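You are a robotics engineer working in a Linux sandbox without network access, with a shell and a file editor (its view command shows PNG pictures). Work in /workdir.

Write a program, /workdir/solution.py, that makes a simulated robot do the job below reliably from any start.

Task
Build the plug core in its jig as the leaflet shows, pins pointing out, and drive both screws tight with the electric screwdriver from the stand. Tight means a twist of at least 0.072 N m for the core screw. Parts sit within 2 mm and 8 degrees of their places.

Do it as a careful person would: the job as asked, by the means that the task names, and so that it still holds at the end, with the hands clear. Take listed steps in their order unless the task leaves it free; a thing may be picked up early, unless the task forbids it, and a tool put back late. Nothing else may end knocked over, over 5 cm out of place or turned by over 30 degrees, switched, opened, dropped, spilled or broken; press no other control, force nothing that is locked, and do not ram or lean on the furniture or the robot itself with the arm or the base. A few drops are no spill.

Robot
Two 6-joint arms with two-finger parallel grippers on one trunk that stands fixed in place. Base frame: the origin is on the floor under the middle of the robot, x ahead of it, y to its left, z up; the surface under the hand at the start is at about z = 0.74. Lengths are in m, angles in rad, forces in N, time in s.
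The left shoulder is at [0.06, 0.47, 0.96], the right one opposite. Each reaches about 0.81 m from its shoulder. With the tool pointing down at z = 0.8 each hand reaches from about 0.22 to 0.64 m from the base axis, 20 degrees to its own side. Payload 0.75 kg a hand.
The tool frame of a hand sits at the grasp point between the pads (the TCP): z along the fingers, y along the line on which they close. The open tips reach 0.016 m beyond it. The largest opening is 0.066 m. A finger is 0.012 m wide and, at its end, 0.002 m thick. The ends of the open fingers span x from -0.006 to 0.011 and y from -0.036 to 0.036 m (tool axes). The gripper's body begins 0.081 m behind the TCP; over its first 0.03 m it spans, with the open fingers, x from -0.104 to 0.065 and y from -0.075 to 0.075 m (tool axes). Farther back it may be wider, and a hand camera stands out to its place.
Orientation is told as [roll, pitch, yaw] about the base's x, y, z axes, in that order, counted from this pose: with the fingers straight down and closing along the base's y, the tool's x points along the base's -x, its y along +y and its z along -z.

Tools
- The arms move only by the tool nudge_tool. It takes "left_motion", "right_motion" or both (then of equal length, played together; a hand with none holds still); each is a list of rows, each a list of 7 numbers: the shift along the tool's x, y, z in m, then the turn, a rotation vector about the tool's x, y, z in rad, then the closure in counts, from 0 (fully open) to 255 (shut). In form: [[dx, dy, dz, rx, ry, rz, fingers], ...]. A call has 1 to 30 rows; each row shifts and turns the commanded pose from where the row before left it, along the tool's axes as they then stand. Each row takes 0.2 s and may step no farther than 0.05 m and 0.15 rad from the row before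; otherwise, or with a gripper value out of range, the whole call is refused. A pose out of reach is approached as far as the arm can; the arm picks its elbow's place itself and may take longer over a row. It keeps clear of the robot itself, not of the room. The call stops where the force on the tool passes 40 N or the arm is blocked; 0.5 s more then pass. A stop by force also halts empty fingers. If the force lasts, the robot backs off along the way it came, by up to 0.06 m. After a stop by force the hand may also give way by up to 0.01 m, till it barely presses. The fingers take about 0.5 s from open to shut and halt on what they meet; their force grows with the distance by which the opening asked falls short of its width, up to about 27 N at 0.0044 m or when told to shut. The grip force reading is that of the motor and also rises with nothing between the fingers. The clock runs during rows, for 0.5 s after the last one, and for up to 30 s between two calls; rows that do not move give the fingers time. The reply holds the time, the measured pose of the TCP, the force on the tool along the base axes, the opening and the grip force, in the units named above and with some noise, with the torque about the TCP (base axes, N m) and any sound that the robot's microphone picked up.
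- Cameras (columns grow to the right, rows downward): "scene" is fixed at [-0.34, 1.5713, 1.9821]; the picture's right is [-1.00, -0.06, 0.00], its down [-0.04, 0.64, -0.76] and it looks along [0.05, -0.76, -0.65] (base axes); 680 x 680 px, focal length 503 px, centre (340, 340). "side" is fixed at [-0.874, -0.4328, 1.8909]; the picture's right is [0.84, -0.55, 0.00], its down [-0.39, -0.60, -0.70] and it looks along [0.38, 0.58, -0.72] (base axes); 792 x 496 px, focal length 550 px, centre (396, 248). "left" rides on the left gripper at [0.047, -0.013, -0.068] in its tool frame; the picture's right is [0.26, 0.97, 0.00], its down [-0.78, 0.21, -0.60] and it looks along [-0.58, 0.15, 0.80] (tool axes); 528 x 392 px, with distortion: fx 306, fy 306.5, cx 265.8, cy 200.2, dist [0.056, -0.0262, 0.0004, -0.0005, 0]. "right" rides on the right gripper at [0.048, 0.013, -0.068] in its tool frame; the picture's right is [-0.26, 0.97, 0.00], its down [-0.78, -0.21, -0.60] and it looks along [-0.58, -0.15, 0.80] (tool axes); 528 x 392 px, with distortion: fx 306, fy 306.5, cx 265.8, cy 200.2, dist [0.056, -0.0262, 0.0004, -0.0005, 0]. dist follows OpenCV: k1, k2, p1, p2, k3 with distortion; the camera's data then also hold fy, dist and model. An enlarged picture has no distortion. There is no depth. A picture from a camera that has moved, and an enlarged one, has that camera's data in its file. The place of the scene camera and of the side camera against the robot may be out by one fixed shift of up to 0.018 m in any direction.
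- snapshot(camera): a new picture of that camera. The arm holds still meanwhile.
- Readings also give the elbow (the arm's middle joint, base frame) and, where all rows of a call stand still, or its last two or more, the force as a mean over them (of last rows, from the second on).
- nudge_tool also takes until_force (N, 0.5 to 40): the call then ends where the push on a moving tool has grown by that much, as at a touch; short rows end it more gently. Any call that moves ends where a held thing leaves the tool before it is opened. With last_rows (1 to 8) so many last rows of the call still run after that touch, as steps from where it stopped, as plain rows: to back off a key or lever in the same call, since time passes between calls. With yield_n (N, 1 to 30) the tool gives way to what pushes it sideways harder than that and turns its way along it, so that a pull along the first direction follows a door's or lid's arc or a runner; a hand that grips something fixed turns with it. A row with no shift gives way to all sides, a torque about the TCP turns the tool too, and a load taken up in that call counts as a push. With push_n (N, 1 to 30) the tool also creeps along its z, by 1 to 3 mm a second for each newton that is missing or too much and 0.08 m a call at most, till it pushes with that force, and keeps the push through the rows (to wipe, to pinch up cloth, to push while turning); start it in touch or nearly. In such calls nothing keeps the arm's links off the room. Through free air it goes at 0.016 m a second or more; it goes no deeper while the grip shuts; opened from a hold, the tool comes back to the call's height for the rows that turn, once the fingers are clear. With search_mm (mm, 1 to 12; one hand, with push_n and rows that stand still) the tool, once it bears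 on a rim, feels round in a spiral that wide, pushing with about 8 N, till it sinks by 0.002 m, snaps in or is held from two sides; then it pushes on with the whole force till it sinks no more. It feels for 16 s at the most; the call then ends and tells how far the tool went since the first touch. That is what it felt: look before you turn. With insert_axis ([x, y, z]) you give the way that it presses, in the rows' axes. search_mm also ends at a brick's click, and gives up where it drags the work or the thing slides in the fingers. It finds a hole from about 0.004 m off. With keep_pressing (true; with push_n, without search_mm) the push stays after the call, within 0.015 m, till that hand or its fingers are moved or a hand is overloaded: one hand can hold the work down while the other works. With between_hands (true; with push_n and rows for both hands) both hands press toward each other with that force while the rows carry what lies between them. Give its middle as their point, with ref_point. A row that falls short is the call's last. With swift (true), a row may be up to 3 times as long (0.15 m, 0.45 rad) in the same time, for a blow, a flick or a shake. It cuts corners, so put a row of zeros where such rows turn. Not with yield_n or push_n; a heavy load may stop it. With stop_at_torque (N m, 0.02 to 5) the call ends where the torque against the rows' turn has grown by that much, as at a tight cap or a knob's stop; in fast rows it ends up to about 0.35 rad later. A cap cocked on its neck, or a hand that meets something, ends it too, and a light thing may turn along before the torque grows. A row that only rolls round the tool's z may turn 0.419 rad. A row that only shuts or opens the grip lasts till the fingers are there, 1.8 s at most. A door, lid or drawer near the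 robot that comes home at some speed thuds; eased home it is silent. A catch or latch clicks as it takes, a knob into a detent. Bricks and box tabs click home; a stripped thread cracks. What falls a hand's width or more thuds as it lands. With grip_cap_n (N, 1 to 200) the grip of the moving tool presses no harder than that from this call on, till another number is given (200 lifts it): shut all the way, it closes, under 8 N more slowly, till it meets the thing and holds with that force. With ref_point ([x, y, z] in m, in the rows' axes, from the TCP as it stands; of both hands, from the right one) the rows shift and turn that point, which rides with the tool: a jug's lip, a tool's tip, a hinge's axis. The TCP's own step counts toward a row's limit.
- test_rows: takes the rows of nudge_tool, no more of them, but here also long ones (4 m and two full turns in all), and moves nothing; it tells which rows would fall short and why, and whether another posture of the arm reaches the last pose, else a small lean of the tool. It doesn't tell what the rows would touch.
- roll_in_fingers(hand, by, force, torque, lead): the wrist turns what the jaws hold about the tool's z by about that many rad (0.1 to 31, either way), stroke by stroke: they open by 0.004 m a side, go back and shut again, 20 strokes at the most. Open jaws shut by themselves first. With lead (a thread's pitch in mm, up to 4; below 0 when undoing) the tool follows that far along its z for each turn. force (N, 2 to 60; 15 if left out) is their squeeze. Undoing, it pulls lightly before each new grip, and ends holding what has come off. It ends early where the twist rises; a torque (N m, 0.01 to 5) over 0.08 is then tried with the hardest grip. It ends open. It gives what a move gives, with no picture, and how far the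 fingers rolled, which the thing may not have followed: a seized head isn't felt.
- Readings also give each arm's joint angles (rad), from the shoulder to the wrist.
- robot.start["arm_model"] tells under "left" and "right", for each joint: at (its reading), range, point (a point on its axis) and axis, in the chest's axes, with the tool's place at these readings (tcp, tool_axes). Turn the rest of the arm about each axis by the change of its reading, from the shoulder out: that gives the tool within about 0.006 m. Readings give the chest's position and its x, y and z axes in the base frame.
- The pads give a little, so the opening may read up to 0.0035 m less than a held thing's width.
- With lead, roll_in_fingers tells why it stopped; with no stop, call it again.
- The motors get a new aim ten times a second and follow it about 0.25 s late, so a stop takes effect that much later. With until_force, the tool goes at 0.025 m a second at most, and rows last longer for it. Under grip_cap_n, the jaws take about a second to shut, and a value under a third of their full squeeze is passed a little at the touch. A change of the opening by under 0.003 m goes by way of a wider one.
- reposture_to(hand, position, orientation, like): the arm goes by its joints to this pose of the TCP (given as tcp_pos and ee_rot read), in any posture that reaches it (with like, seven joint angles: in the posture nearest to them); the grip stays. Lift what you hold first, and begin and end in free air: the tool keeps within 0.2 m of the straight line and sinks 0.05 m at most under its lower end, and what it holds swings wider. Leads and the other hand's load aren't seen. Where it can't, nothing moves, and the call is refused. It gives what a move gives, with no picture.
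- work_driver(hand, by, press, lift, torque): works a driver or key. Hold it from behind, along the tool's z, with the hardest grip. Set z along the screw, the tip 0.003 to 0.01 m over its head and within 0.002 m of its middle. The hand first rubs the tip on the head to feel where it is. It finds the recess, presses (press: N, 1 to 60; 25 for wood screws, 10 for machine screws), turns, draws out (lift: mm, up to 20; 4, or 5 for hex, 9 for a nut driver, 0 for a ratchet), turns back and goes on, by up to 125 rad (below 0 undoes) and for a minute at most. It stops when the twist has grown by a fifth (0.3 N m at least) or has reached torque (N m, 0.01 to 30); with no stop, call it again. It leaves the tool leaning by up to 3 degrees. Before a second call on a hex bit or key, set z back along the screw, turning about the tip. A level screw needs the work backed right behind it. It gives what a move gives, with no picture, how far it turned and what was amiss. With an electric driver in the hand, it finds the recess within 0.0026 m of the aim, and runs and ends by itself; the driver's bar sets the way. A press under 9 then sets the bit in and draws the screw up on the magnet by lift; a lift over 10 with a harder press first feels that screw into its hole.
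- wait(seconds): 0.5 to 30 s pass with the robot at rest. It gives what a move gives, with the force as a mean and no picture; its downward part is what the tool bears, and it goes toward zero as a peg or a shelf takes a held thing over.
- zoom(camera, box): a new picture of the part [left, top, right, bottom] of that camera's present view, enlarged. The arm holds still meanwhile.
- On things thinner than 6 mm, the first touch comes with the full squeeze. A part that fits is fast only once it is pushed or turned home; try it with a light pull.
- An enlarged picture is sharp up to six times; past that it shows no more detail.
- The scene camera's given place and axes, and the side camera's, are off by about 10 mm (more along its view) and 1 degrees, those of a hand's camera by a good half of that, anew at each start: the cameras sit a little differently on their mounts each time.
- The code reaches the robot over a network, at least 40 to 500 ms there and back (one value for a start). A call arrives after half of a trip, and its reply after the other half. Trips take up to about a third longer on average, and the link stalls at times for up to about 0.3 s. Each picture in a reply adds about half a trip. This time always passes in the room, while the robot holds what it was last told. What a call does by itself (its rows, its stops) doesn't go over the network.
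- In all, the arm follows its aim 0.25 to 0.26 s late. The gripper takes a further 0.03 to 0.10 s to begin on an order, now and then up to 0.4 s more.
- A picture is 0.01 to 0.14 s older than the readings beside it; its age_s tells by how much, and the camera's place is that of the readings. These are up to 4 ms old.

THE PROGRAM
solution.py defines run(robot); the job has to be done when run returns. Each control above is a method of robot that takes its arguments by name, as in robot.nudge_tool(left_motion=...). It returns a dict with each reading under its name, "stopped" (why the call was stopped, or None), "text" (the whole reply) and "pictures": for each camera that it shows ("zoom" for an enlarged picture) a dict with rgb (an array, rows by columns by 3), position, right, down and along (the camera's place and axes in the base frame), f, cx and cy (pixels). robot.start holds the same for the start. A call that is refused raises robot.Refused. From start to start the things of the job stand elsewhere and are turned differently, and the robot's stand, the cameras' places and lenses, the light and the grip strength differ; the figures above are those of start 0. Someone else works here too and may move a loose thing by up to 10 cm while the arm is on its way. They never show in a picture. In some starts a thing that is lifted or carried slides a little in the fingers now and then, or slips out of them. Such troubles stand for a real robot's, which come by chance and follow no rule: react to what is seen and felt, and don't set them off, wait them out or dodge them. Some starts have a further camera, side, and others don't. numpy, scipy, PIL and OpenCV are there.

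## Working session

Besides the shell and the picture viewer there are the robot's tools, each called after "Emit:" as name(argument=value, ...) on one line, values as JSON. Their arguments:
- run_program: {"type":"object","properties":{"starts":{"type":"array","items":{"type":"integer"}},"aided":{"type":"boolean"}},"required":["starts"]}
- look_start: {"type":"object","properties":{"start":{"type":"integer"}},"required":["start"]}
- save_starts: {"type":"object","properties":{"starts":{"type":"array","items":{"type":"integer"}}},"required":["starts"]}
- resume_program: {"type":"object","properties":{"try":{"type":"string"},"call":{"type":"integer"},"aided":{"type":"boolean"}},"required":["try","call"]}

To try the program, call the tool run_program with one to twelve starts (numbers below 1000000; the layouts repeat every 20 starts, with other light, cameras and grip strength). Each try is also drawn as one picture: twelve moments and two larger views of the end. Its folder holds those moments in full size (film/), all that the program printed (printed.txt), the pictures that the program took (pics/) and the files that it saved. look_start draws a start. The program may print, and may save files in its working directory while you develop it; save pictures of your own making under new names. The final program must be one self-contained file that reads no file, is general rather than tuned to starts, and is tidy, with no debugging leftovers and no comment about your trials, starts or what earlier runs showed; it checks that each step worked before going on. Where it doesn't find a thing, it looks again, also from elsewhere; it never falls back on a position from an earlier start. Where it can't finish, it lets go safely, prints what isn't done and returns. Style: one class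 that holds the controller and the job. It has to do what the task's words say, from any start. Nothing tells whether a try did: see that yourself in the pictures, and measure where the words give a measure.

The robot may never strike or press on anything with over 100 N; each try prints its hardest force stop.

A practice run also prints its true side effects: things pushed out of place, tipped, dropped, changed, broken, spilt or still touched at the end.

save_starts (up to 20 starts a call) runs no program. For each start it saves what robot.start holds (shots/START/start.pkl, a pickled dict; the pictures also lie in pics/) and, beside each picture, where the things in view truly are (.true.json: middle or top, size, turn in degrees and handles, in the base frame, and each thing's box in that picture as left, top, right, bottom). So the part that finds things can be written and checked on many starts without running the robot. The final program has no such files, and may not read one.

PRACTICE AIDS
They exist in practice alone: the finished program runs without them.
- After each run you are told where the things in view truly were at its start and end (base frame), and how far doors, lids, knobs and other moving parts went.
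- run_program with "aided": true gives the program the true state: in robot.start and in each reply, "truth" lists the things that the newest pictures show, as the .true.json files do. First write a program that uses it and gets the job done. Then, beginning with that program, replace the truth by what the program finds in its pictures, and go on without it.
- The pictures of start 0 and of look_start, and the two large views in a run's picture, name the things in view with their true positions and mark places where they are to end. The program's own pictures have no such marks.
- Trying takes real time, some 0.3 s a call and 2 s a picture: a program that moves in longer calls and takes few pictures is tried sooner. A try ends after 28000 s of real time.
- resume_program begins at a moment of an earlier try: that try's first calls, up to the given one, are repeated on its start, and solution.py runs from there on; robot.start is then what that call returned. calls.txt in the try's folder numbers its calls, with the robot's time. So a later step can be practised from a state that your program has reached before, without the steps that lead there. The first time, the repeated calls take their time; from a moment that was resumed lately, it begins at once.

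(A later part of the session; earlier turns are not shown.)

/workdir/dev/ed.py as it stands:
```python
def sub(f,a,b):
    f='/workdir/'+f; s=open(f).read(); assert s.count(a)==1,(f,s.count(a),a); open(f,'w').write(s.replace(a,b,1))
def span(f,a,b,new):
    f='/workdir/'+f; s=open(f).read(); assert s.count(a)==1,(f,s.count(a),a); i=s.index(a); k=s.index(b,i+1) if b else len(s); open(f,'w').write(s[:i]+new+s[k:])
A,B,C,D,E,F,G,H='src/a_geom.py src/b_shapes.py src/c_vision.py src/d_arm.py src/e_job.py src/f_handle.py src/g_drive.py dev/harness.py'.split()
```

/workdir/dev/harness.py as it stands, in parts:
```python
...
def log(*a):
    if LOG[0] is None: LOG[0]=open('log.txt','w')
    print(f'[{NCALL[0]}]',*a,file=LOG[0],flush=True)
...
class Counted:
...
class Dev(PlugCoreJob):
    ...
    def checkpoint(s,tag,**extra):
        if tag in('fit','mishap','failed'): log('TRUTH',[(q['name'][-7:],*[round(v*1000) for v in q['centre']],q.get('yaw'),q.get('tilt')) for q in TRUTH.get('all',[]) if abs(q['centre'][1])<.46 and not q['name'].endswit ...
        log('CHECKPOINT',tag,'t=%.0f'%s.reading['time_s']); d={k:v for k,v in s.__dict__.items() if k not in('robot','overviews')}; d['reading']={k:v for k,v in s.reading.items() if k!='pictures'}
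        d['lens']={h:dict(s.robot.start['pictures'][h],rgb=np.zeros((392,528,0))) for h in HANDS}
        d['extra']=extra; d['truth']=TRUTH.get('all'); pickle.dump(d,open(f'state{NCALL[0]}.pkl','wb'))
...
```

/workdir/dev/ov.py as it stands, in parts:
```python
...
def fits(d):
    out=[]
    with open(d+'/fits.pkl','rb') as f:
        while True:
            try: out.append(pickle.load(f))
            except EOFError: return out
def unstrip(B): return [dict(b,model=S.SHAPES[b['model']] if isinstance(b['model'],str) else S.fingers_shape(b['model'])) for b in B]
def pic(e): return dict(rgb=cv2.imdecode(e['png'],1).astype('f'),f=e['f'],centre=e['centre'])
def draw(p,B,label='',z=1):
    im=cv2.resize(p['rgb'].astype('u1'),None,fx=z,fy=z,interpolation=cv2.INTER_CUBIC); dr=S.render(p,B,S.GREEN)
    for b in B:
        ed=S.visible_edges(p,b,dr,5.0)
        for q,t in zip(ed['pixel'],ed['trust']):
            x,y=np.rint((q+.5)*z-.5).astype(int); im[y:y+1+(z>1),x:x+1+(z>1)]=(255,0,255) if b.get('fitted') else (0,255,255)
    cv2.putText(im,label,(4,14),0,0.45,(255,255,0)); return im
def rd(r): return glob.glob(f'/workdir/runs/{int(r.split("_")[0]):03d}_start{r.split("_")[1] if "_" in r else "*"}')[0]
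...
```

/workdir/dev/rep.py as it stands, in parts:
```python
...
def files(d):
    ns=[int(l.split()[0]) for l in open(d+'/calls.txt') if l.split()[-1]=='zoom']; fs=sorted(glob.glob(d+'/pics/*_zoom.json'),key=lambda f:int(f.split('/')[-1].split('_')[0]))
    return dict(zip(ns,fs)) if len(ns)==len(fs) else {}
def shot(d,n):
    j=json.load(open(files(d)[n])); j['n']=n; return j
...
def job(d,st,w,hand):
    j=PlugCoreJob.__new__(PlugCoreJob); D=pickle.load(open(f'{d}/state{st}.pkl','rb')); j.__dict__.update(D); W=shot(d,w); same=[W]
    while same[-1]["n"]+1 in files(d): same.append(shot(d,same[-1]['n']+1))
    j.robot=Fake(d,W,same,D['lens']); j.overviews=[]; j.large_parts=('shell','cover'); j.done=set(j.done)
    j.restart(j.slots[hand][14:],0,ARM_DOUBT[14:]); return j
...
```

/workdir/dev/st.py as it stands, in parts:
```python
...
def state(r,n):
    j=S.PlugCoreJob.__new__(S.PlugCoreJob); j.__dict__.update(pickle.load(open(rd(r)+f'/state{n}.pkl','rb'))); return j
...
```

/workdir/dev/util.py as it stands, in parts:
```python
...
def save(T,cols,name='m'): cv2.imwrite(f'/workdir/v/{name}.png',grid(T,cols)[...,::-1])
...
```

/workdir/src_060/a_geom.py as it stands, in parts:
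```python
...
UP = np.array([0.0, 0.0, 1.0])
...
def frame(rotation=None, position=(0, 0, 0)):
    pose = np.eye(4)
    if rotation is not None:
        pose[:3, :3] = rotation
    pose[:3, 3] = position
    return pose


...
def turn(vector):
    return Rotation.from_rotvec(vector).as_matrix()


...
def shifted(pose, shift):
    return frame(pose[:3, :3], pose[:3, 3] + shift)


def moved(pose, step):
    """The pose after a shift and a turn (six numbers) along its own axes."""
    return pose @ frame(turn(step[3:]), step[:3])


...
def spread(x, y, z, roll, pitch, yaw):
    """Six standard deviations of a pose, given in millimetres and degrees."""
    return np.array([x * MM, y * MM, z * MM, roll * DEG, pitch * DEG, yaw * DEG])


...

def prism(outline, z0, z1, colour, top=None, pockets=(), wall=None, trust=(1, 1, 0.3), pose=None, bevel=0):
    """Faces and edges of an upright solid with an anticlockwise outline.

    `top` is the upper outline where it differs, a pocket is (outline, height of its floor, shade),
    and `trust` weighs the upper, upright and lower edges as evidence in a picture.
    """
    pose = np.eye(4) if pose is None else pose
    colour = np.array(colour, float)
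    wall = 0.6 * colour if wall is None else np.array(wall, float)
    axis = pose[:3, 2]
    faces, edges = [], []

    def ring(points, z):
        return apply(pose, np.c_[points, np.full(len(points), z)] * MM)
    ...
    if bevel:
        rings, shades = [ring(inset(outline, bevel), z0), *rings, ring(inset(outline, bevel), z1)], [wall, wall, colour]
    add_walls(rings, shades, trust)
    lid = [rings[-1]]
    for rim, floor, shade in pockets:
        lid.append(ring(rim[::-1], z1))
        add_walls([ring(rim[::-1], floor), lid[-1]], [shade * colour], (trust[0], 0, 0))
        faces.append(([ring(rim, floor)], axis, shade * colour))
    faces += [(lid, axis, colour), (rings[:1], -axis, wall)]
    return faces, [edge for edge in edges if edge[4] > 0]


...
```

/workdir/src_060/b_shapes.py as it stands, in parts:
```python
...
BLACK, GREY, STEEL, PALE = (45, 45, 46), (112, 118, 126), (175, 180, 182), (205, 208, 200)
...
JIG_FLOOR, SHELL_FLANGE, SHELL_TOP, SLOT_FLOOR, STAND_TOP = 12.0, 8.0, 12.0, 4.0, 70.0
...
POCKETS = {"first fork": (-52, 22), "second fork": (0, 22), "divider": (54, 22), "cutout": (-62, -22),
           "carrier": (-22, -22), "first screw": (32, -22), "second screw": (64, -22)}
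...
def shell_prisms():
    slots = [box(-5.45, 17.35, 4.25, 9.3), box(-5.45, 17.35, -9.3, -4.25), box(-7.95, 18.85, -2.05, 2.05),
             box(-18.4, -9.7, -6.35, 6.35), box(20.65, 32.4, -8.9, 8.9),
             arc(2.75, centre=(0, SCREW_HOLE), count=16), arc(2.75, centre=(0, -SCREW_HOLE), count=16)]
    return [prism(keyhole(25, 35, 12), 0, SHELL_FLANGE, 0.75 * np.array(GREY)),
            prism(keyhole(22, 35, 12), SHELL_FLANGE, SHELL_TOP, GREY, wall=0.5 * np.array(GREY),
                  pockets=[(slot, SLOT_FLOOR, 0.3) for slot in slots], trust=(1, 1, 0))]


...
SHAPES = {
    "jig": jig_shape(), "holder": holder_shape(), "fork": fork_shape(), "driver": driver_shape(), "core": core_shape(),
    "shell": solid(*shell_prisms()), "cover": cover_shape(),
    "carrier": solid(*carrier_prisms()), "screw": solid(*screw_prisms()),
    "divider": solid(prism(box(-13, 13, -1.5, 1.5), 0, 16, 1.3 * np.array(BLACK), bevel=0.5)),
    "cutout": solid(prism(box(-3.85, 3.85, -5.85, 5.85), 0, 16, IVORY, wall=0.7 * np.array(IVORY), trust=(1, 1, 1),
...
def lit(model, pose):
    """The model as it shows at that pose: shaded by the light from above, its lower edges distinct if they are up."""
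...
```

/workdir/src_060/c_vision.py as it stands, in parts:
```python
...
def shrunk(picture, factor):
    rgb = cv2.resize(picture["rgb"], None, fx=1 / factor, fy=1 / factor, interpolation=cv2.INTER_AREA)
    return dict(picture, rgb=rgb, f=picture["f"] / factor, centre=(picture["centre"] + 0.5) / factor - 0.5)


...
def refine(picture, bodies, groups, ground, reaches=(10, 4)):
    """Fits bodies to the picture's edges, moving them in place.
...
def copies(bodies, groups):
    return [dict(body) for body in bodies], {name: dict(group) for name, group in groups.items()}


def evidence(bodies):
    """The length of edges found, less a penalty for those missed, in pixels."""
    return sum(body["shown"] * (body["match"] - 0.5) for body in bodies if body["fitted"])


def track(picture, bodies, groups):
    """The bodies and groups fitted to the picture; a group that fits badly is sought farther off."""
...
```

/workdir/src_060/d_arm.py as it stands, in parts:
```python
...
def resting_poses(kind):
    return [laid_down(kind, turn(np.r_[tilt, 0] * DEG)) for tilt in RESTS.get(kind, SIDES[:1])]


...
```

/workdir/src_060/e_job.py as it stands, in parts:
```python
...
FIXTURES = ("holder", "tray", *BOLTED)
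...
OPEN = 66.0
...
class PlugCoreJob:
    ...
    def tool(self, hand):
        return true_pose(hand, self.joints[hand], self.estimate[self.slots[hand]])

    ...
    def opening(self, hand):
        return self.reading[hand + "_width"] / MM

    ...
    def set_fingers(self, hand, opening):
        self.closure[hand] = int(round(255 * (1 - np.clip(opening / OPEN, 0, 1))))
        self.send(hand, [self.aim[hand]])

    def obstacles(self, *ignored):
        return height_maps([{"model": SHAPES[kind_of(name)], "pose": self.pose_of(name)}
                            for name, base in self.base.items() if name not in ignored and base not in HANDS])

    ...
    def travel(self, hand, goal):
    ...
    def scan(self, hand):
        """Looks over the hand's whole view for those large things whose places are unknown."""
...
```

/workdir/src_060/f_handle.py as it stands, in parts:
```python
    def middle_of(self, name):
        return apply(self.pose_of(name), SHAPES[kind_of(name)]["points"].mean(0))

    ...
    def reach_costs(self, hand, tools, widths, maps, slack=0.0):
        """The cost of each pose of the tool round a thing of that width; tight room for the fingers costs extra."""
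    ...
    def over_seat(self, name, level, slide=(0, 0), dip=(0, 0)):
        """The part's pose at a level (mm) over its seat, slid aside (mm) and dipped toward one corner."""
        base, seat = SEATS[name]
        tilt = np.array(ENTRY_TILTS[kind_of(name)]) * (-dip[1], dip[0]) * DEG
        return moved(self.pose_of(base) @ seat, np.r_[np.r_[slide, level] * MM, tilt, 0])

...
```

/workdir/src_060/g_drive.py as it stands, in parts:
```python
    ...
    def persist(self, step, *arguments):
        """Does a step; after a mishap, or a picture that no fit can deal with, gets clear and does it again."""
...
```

View /workdir/v/m.png

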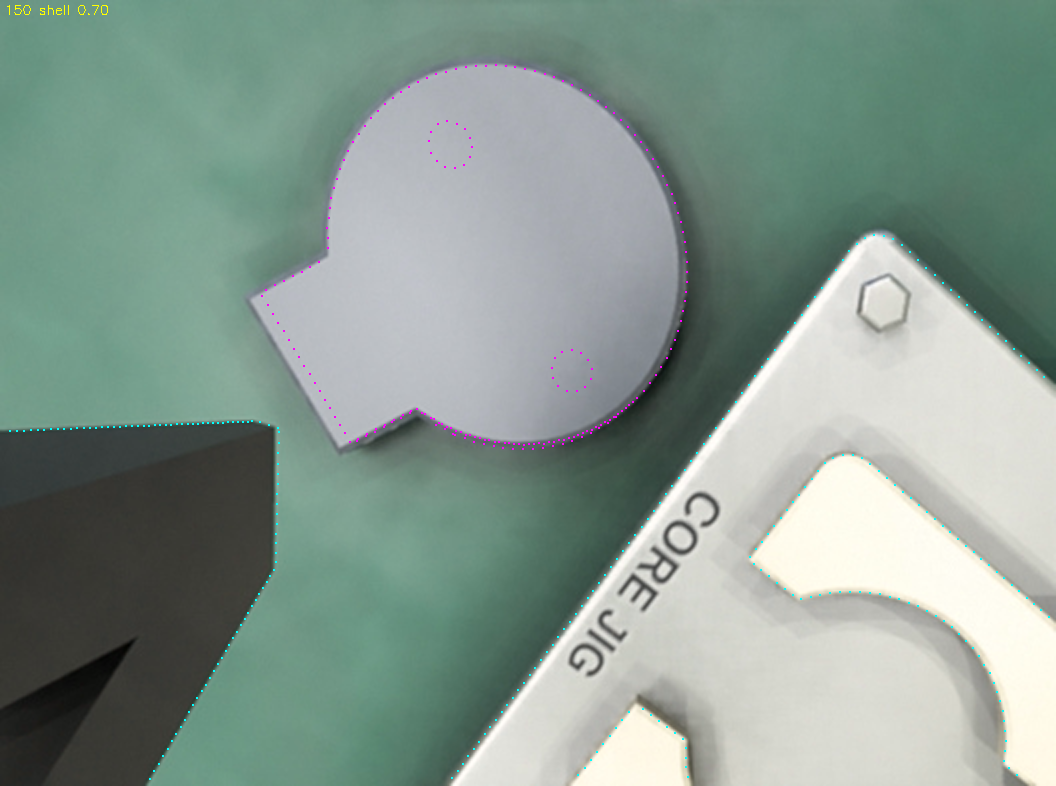

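```bash
cd /workdir && sed -n 38,80p dev/rep.py; cat > /tmp/j.py <<'E'
import sys; sys.path[:0]=['/workdir','/workdir/dev']
from ov import *
T=[]
for e in fits(rd('61')):
    if e['n'] in (135,140,145,150):
        p=pic(e); B=unstrip(e['out']); b=B[-1]; print(e['n'],b['kind'],b['rest'][2,2],round(b['match'],2),b['shown'],end=' -> ')
        flip=S.frame(S.turn((np.pi,0,0)),(0,0,.016)); rest=S.resting_poses('shell')[1]
        b['pose']=b['pose']@flip; b['model']=S.lit(S.SHAPES['shell'],rest)
        G={'shell':{'pose':b['pose'],'spread':S.spread(15,15,10,3,3,10),'step':np.zeros(6)}}
        B2,G2=S.copies(B,G); S.refine(S.shrunk(p,3),B2,G2,S.GREEN,(8,5,3)); print('coarse',round(B2[-1]['match'],2),B2[-1]['shown'],end=' ')
        o=S.track(p,B,G)[0]; print(round(o[-1]['match'],2),o[-1]['shown']); T.append(draw(p,o))
save(T,2)
E
python /tmp/j.py
```

```text
    j.robot=Fake(d,W,same,D['lens']); j.overviews=[]; j.large_parts=('shell','cover'); j.done=set(j.done)
    j.restart(j.slots[hand][14:],0,ARM_DOUBT[14:]); return j
if __name__=='__main__':
  T=[]; tally={}; part=int(sys.argv[1]); cv2.setNumThreads(1)
  for i,(d,st,w,hand,held) in enumerate(cases()):
    if (i%2!=part if len(sys.argv)<3 else f"{d.split('start')[1]}_{w}" not in sys.argv): continue
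    j=job(d,st,w,hand)
    if not getattr(j,'truth',None): continue
    names=('shell','cover') if held=='shell' else ('cover',)
    for n in names:
        if n in j.base: j.forget(n)
    t=time.process_time(); wide,_=j.scan(hand); TRACKS.clear(); t=time.process_time()-t
    for n in names:
        q=next((q for q in j.truth if q['name']=='core '+n),None)
        if not q: continue
        c=np.array(q['centre']); pc=apply(inverse(j.camera(hand)),c); px=project(wide,pc)
        ring=project(wide,apply(inverse(j.camera(hand)),c+np.c_[arc(25),np.zeros(24)]*MM)); own=render(wide,j.scene(hand,{})[0][:1],GREEN)[2]
        vis=np.mean((sample(own,ring,0)<0)&np.all((ring>0)&(ring<(528,392)),1))>.7 and length(pc)<.33
        if n in j.base:
            P=j.pose_of(n); pts=SHAPES[n]['points']; e=length(apply(P,(pts.max(0)+pts.min(0))/2)-c)*1000; tl=np.arccos(np.clip(P[2,2],-1,1))/DEG; dy=(np.arctan2(P[1,0],P[0,0])/DEG-q['yaw']+180)%360-180
            r='ok' if e<14 and abs(tl-(q.get('tilt') or 0))<12 and abs(dy)<15 else 'WRONG'; x='e%.0f tilt %.0f dy %.0f'%(e,tl,dy)
        else: r='miss' if vis else 'unseen'; x=''
        tally[r]=tally.get(r,0)+1
        if r in('WRONG','miss') or len(sys.argv)>2:
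            print(d[14:17],f"{d.split('start')[1]}_{w}",n,r,'true tilt',q.get('tilt'),x,'%.0fs'%t)
            p=j.picture(hand,j.middle_of(n) if n in j.base else c,.06); T.append(cv2.resize(draw(p,j.scene(hand,{n:FAR} if n in j.base else {})[0],f"{d.split('start')[1]}_{w} {n} {r}"),None,fx=.7,fy=.7,interpolation=cv2.INTER_AREA))
  print(tally); pickle.dump(T,open(f'/tmp/T{part}.pkl','wb'))
135 cover 1.0 0.66 845.5 -> coarse 0.83 299.25 0.65 831.9999999999999
140 cover 1.0 0.71 860.5 -> coarse 0.82 288.0 0.63 821.4999999999998
145 cover 1.0 0.69 759.4999999999999 -> coarse 0.78 270.25 0.67 729.25
150 cover 1.0 0.7 866.5 -> coarse 0.21 252.75 0.27 772.9999999999998
```

View /workdir/v/m.png

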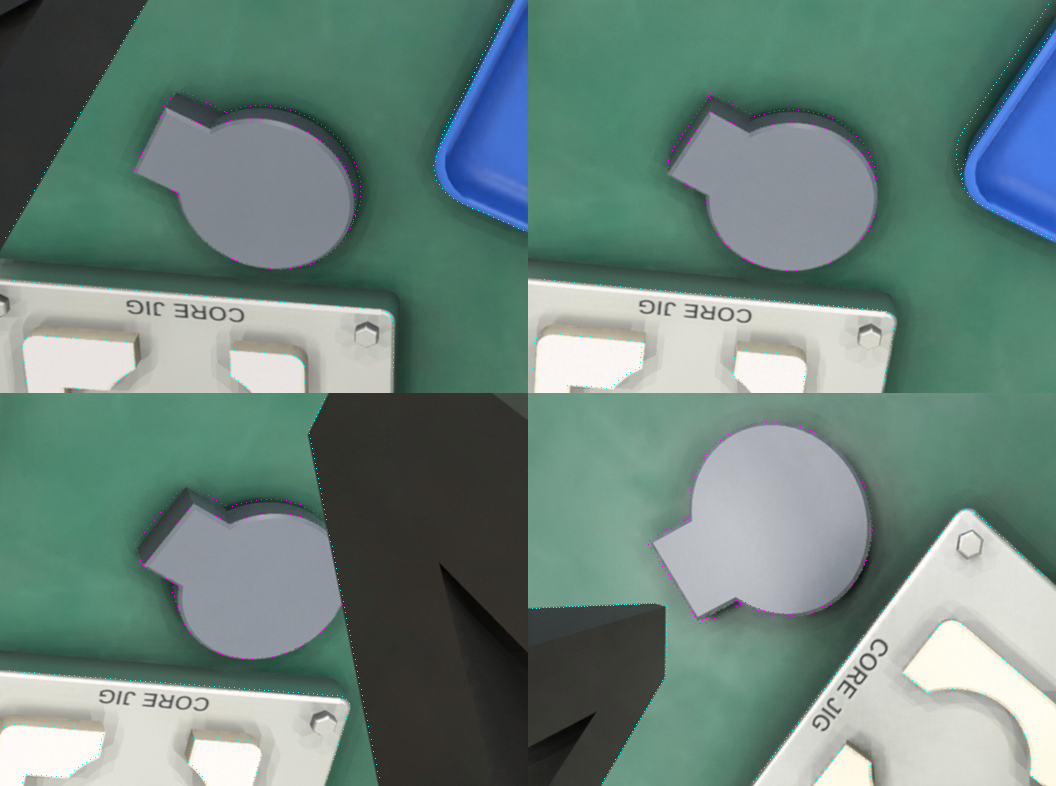

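```bash
cd /workdir/dev && python - <<'E'
from ed import *
sub(A,'''def prism(outline, z0, z1, colour, top=None, pockets=(), wall=None, trust=(1, 1, 0.3), pose=None, bevel=0):''',
'''def prism(outline, z0, z1, colour, top=None, pockets=(), wall=None, sole=None, trust=(1, 1, 0.3), pose=None, bevel=0):''')
sub(A,'''    `top` is the upper outline where it differs, a pocket is (outline, height of its floor, shade),
    and `trust` weighs''','''    `top` is the upper outline where it differs, a pocket is (outline, height of its floor, shade),
    `wall` and `sole` are the colours of the sides and the underside, both in shade,
    and `trust` weighs''')
sub(A,'(rings[:1], -axis, wall)]','(rings[:1], -axis, wall if sole is None else sole)]')
sub(B,'0, SHELL_FLANGE, 0.75 * np.array(GREY)),','0, SHELL_FLANGE, 0.75 * np.array(GREY), sole=0.63 * np.array(GREY)),')
E
cd ..; ./mk x; python /tmp/j.py; time bash dev/rep
```

```text
135 cover 1.0 0.66 845.5 -> coarse 0.95 299.25 0.85 823.5
140 cover 1.0 0.71 860.5 -> coarse 0.87 305.0 0.85 812.2499999999998
145 cover 1.0 0.69 759.4999999999999 -> coarse 0.94 270.25 0.85 734.25
150 cover 1.0 0.7 866.5 -> coarse 1.0 236.25 0.98 561.0
033 36_112 cover miss true tilt 0  11s
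033 36_112 shell WRONG true tilt 19 e98 tilt 153 dy 162 11s
042 103_658 cover miss true tilt 0  5s
042 111_107 cover miss true tilt 0  6s
049 206_469 cover miss true tilt 15  0s
049 208_1369 cover miss true tilt 180  2s
049 208_437 cover miss true tilt 180  3s
049 214_1287 cover miss true tilt 177  2s
049 214_616 cover miss true tilt 180  0s
050 222_107 cover miss true tilt 0  0s
050 222_184 cover miss true tilt 0  6s
050 222_184 shell miss true tilt 21  6s
050 222_186 cover miss true tilt 0  0s
050 222_186 shell miss true tilt 21  0s
050 222_192 shell miss true tilt 21  0s
050 233_131 shell miss true tilt 156  20s
051 257_267 cover WRONG true tilt 72 e414 tilt 180 dy -50 1s
051 257_350 cover WRONG true tilt 73 e408 tilt 180 dy -45 2s
051 257_440 cover WRONG true tilt 73 e410 tilt 180 dy -51 1s
{'ok': 15, 'WRONG': 3, 'miss': 10, 'unseen': 31}
{'ok': 19, 'unseen': 34, 'miss': 5, 'WRONG': 1}
real	2m52.116s
user	4m59.100s
sys	0m1.316s
```

Emit:
resume_program(try="060_start1001", call=107, aided=true)

```text
start 1001: the program ran to its end; ended at 509 s after 174 calls; force stops 0; side effects: none; picture: runs/062_start1001/film.png
truly, at the start (base frame, m): core shell middle [0.449, 0.352, 0.75], turned -117.0 degrees; core cover middle [0.398, 0.282, 0.752], turned -112.0 degrees; contact fork middle [0.392, 0.044, 0.752], turned -84.0 degrees; contact fork middle [0.397, -0.008, 0.752], turned -84.0 degrees; divider middle [0.403, -0.062, 0.752], turned -84.0 degrees; thermal cutout middle [0.576, 0.27, 0.748], turned -86.0 degrees; prong carrier middle [0.352, 0.001, 0.752], turned -84.0 degrees; core screw middle [0.357, -0.044, 0.755], turned -84.0 degrees; core screw middle [0.36, -0.076, 0.755], turned -84.0 degrees; shell tray middle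 [0.416, 0.326, 0.747], turned -112.0 degrees; core parts holder middle [0.375, -0.01, 0.745], turned -84.0 degrees; electric cross screwdriver middle [0.589, -0.08, 0.899], turned -90.0 degrees; way bar (green end pushed in: it drives in; red: o middle [0.584, -0.08, 0.848], slid to 0.005 (shut -0.005, open 0.005); core leaflet middle [0.72, 0.229, 0.873], turned -89.0 degrees; electric cross screwdriver shaft middle [0.59, -0.08, 0.795], turned to 0.0 degrees (shut 0.0, open 360.0)
truly, at the end (base frame, m): core shell middle [0.52, 0.135, 0.758], turned -89.0 degrees; core cover middle [0.398, 0.282, 0.752], turned -112.0 degrees; contact fork middle [0.392, 0.044, 0.752], turned -84.0 degrees; contact fork middle [0.397, -0.008, 0.752], turned -84.0 degrees; divider middle [0.403, -0.062, 0.752], turned -84.0 degrees; prong carrier middle [0.352, 0.001, 0.752], turned -84.0 degrees; shell tray middle [0.416, 0.326, 0.747], turned -112.0 degrees; core parts holder middle [0.375, -0.01, 0.745], turned -84.0 degrees; core leaflet middle [0.72, 0.229, 0.873], turned -89.0 degrees; electric cross screwdriver middle [0.589, -0.08, 0.899], turned -90.0 degrees; gasket middle [0.548, -0.692, 0.747], turned -90.0 degrees; housing tray middle [0.59, -0.65, 0.747], turned -90.0 degrees; plug shroud middle [0.631, -0.693, 0.77], turned -90.0 degrees
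truly, parts that move: way bar (green end pushed in: it drives in; red: o slides from -5 (shut) to 5 (open) mm: 5 at the start, 5 to 5 on the way, 5 at the end; electric cross screwdriver shaft turns from 0 (shut) to 360 (open) degrees: 0 at the start, 0 to 0 on the way, 0 at the end
{'shell'}
```

```bash
cd /workdir && grep -E "recognise . (shell|cover) \[4[234].\..* 1[567].\.|PLAN|TURN|pinch|MISHAP|SITS|PUT|study.*shell" runs/062_start1001/log.txt | cut -c1-170
```

```text
[136]   recognise l shell [434.48 153.06] False shell 0.65/836 (-6.1 6.5 1.5 | 0.9 1.8 16.2) 1.0s
[140]   recognise l shell [436.56 159.23] False shell 0.71/871 (-1.9 2.0 -2.2 | -2.2 -6.1 23.8) 1.0s
[145]   recognise l shell [436.67 160.59] False shell 0.73/851 (1.9 1.6 -2.9 | 1.0 0.3 5.7) 1.0s
[150]   recognise l shell [430.61 160.16] True shell 0.99/637 (-0.3 -0.7 -6.4 | -1.6 2.2 -11.0) 1.2s
[152] PLAN shell left lean 12 (np.int64(50), 0) at (432.0 164.5 749.1 | 180.0 0.0 -116.2) None 0.3s
[155]   study l shell 0.98/552 (2.4 1.9 2.1 | 0.0 0.0 0.6)
[160]   study l shell 0.91/879 (0.5 -0.1 0.2 | -0.2 0.0 -0.1)
[173]   pinch shell 50 49.3
[177] TURN OVER shell
[183]   study r shell 0.87/1593 (-2.7 -2.4 2.5 | -0.3 -0.7 3.1)
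[189]   study r shell 0.85/1667 (0.1 0.0 -0.4 | -1.3 -0.5 0.2)
[194]   pinch shell 50 48.6
[199] PUT DOWN shell
[224] PLAN shell left lean 42 (np.int64(50), 0) at (360.3 -171.5 739.5 | 0.0 0.0 -60.2) None 0.1s
[229]   study l shell 0.80/2005 (2.6 5.3 -4.4 | -0.0 -0.0 0.1)
[236]   study l shell 0.73/3415 (-0.3 -0.5 -0.3 | -0.3 -0.1 0.2)
[250]   pinch shell 50 49.1
[258]   study l jig 0.77/870 (-1.9 0.7 0.9 | -0.1 -0.1 0.5) shell 0.90/2405 (-0.3 -0.1 -0.4 | -0.4 0.1 0.5)
[261]   study l jig 0.75/1077 (-0.1 -0.8 -0.3 | 0.4 -0.2 0.4) shell 0.87/2775 (-0.2 -0.2 -0.3 | -0.5 0.8 -0.0)
[281]   study l jig 0.95/1692 (-0.7 0.6 0.4 | 0.0 0.0 -0.6) shell 0.96/2565 (-0.1 -0.5 0.4 | 0.3 0.1 0.7)
[281]  SITS shell True
```

```bash
cd /workdir && sed -n 33,39p dev/rep.py; ls runs/062_start1001/*.pkl; cat > /tmp/r.py <<'E'
import sys; sys.path[:0]=['/workdir','/workdir/dev']
from rep import *
d='/workdir/runs/062_start1001'; st=min(int(re.findall(r'state(\d+)',f)[0]) for f in glob.glob(d+'/state*'))
_r=S.refine; LOGS=[]
def refine(p,B,G,g,reaches=(10,4)):
    _r(p,B,G,g,reaches)
    if reaches==(8,5,3): b=B[-1]; LOGS.append((round(evidence(B)),b['kind'],round(b['rest'][2,2]),round(float(b['match']),2)))
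S.refine=refine
for n in (136,140,145,150):
    w=next(k for k in range(n,n-14,-1) if k in files(d) and shot(d,k)['f']<340)
    j=job(d,st,w,'left'); j.last_seen['shell']=UP; j.base.pop('shell',None); LOGS.clear(); j.scan('left')
    print(n,'shell' in j.base,sorted(LOGS,reverse=True)[:7],[l for l in sorted(LOGS,reverse=True) if l[1:3]==('shell',-1)][:3])
E
python /tmp/r.py
```

```text
                w=next((k for k in range(n,n-14,-1) if k in files(d) and shot(d,k)['f']<340),None)
                if w and w not in seen and cnt<14: seen.add(w); cnt+=1; yield d,st,w,{'l':'left','r':'right'}[m[3][0]],held
def job(d,st,w,hand):
    j=PlugCoreJob.__new__(PlugCoreJob); D=pickle.load(open(f'{d}/state{st}.pkl','rb')); j.__dict__.update(D); W=shot(d,w); same=[W]
    while same[-1]["n"]+1 in files(d): same.append(shot(d,same[-1]['n']+1))
    j.robot=Fake(d,W,same,D['lens']); j.overviews=[]; j.large_parts=('shell','cover'); j.done=set(j.done)
    j.restart(j.slots[hand][14:],0,ARM_DOUBT[14:]); return j
runs/062_start1001/fits.pkl
runs/062_start1001/moves.pkl
runs/062_start1001/state147.pkl
runs/062_start1001/state281.pklTraceback (most recent call last):
  File "/tmp/r.py", line 10, in <module>
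    w=next(k for k in range(n,n-14,-1) if k in files(d) and shot(d,k)['f']<340)
StopIteration
```

```bash
cd /workdir && sed -i 's/return dict(zip(ns,fs)) if len(ns)==len(fs) else {}/return dict(zip(ns[::-1],fs[::-1])) if len(ns)==len(fs) or "runs\/06" in d else {}/' dev/rep.py && python /tmp/r.py
```

```text
136 True [(137, 'shell', -1, 0.97), (135, 'shell', -1, 0.95), (134, 'shell', -1, 0.93), (101, 'shell', -1, 0.83), (95, 'cover', 1, 0.82), (82, 'cover', 1, 0.78), (56, 'shell', -1, 0.68)] [(137, 'shell', -1, 0.97), (135, 'shell', -1, 0.95), (134, 'shell', -1, 0.93)]
140 True [(143, 'shell', -1, 0.96), (139, 'shell', -1, 0.94), (129, 'shell', -1, 0.91), (96, 'shell', -1, 0.79), (85, 'cover', 1, 0.78), (82, 'cover', 1, 0.79), (76, 'cover', 1, 0.78)] [(143, 'shell', -1, 0.96), (139, 'shell', -1, 0.94), (129, 'shell', -1, 0.91)]
145 True [(143, 'shell', -1, 0.98), (130, 'shell', -1, 0.95), (74, 'cover', 1, 0.78), (66, 'cover', 1, 0.75), (53, 'shell', -1, 0.71), (52, 'shell', -1, 0.71), (52, 'shell', -1, 0.7)] [(143, 'shell', -1, 0.98), (130, 'shell', -1, 0.95), (53, 'shell', -1, 0.71)]
150 True [(128, 'shell', -1, 1.0), (128, 'shell', -1, 1.0), (102, 'cover', 1, 0.85), (95, 'cover', 1, 0.84), (92, 'shell', -1, 0.91), (72, 'cover', 1, 0.74), (70, 'shell', -1, 0.77)] [(128, 'shell', -1, 1.0), (128, 'shell', -1, 1.0), (92, 'shell', -1, 0.91)]
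```

```bash
cd /workdir && cat > dev/drop2.py <<'E'
class Dropper(Dev):
    """dev only: shell and cover each fall once, tilted, on their way"""
    dropped=None; limit=1300
    def insert(s,name,hand,symmetry):
        if s.dropped is None: s.rng=np.random.default_rng(int(abs(s.estimate).sum()*1e6)%99991); s.dropped=set()
        if name not in s.dropped:
            k=s.rng.uniform(0.1,1.0); to=s.over_seat(name,0)[:3,3]+np.r_[s.rng.normal(0,.02,2),0]; h=s.rng.uniform(.015,.05); a=s.rng.uniform(-.7,.7)
            for f in (1,.7,.4,0):
                g=moved(shifted(s.tool(hand),max(f,.5)*k*(to-s.middle_of(name))*(1,1,0)+UP*h),np.r_[0,0,0,0,a*f,0])
                if np.isfinite(s.reach_costs(hand,g[None],s.opening(hand),s.obstacles())[0]): break
            s.dropped.add(name); s.travel(hand,g); log('DROP',name,s.middle_of(name)*1000,a*f); s.set_fingers(hand,OPEN); s.set_fingers(hand,0); raise InterruptedError('dropped '+name)
        return super().insert(name,hand,symmetry)
    def mend(s,name):
        if name=='cover': s.persist(s.fit,'shell')
    def work(s):
        try:
            s.persist(s.survey)
            for name in (*FIXTURES, *s.large_parts): s.persist(s.find, name)
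            for name in POCKETS: s.persist(s.locate,name)
            s.persist(s.fit,'shell'); s.persist(s.fit,'cover')
        except Exception: log('FAILED',traceback.format_exc()); print(traceback.format_exc()[-100:]); s.checkpoint('failed')
        print(s.done)
def run(robot):
    Dropper(Counted(robot)).work()
E
./mk drop2
```

```text
(no output)
```

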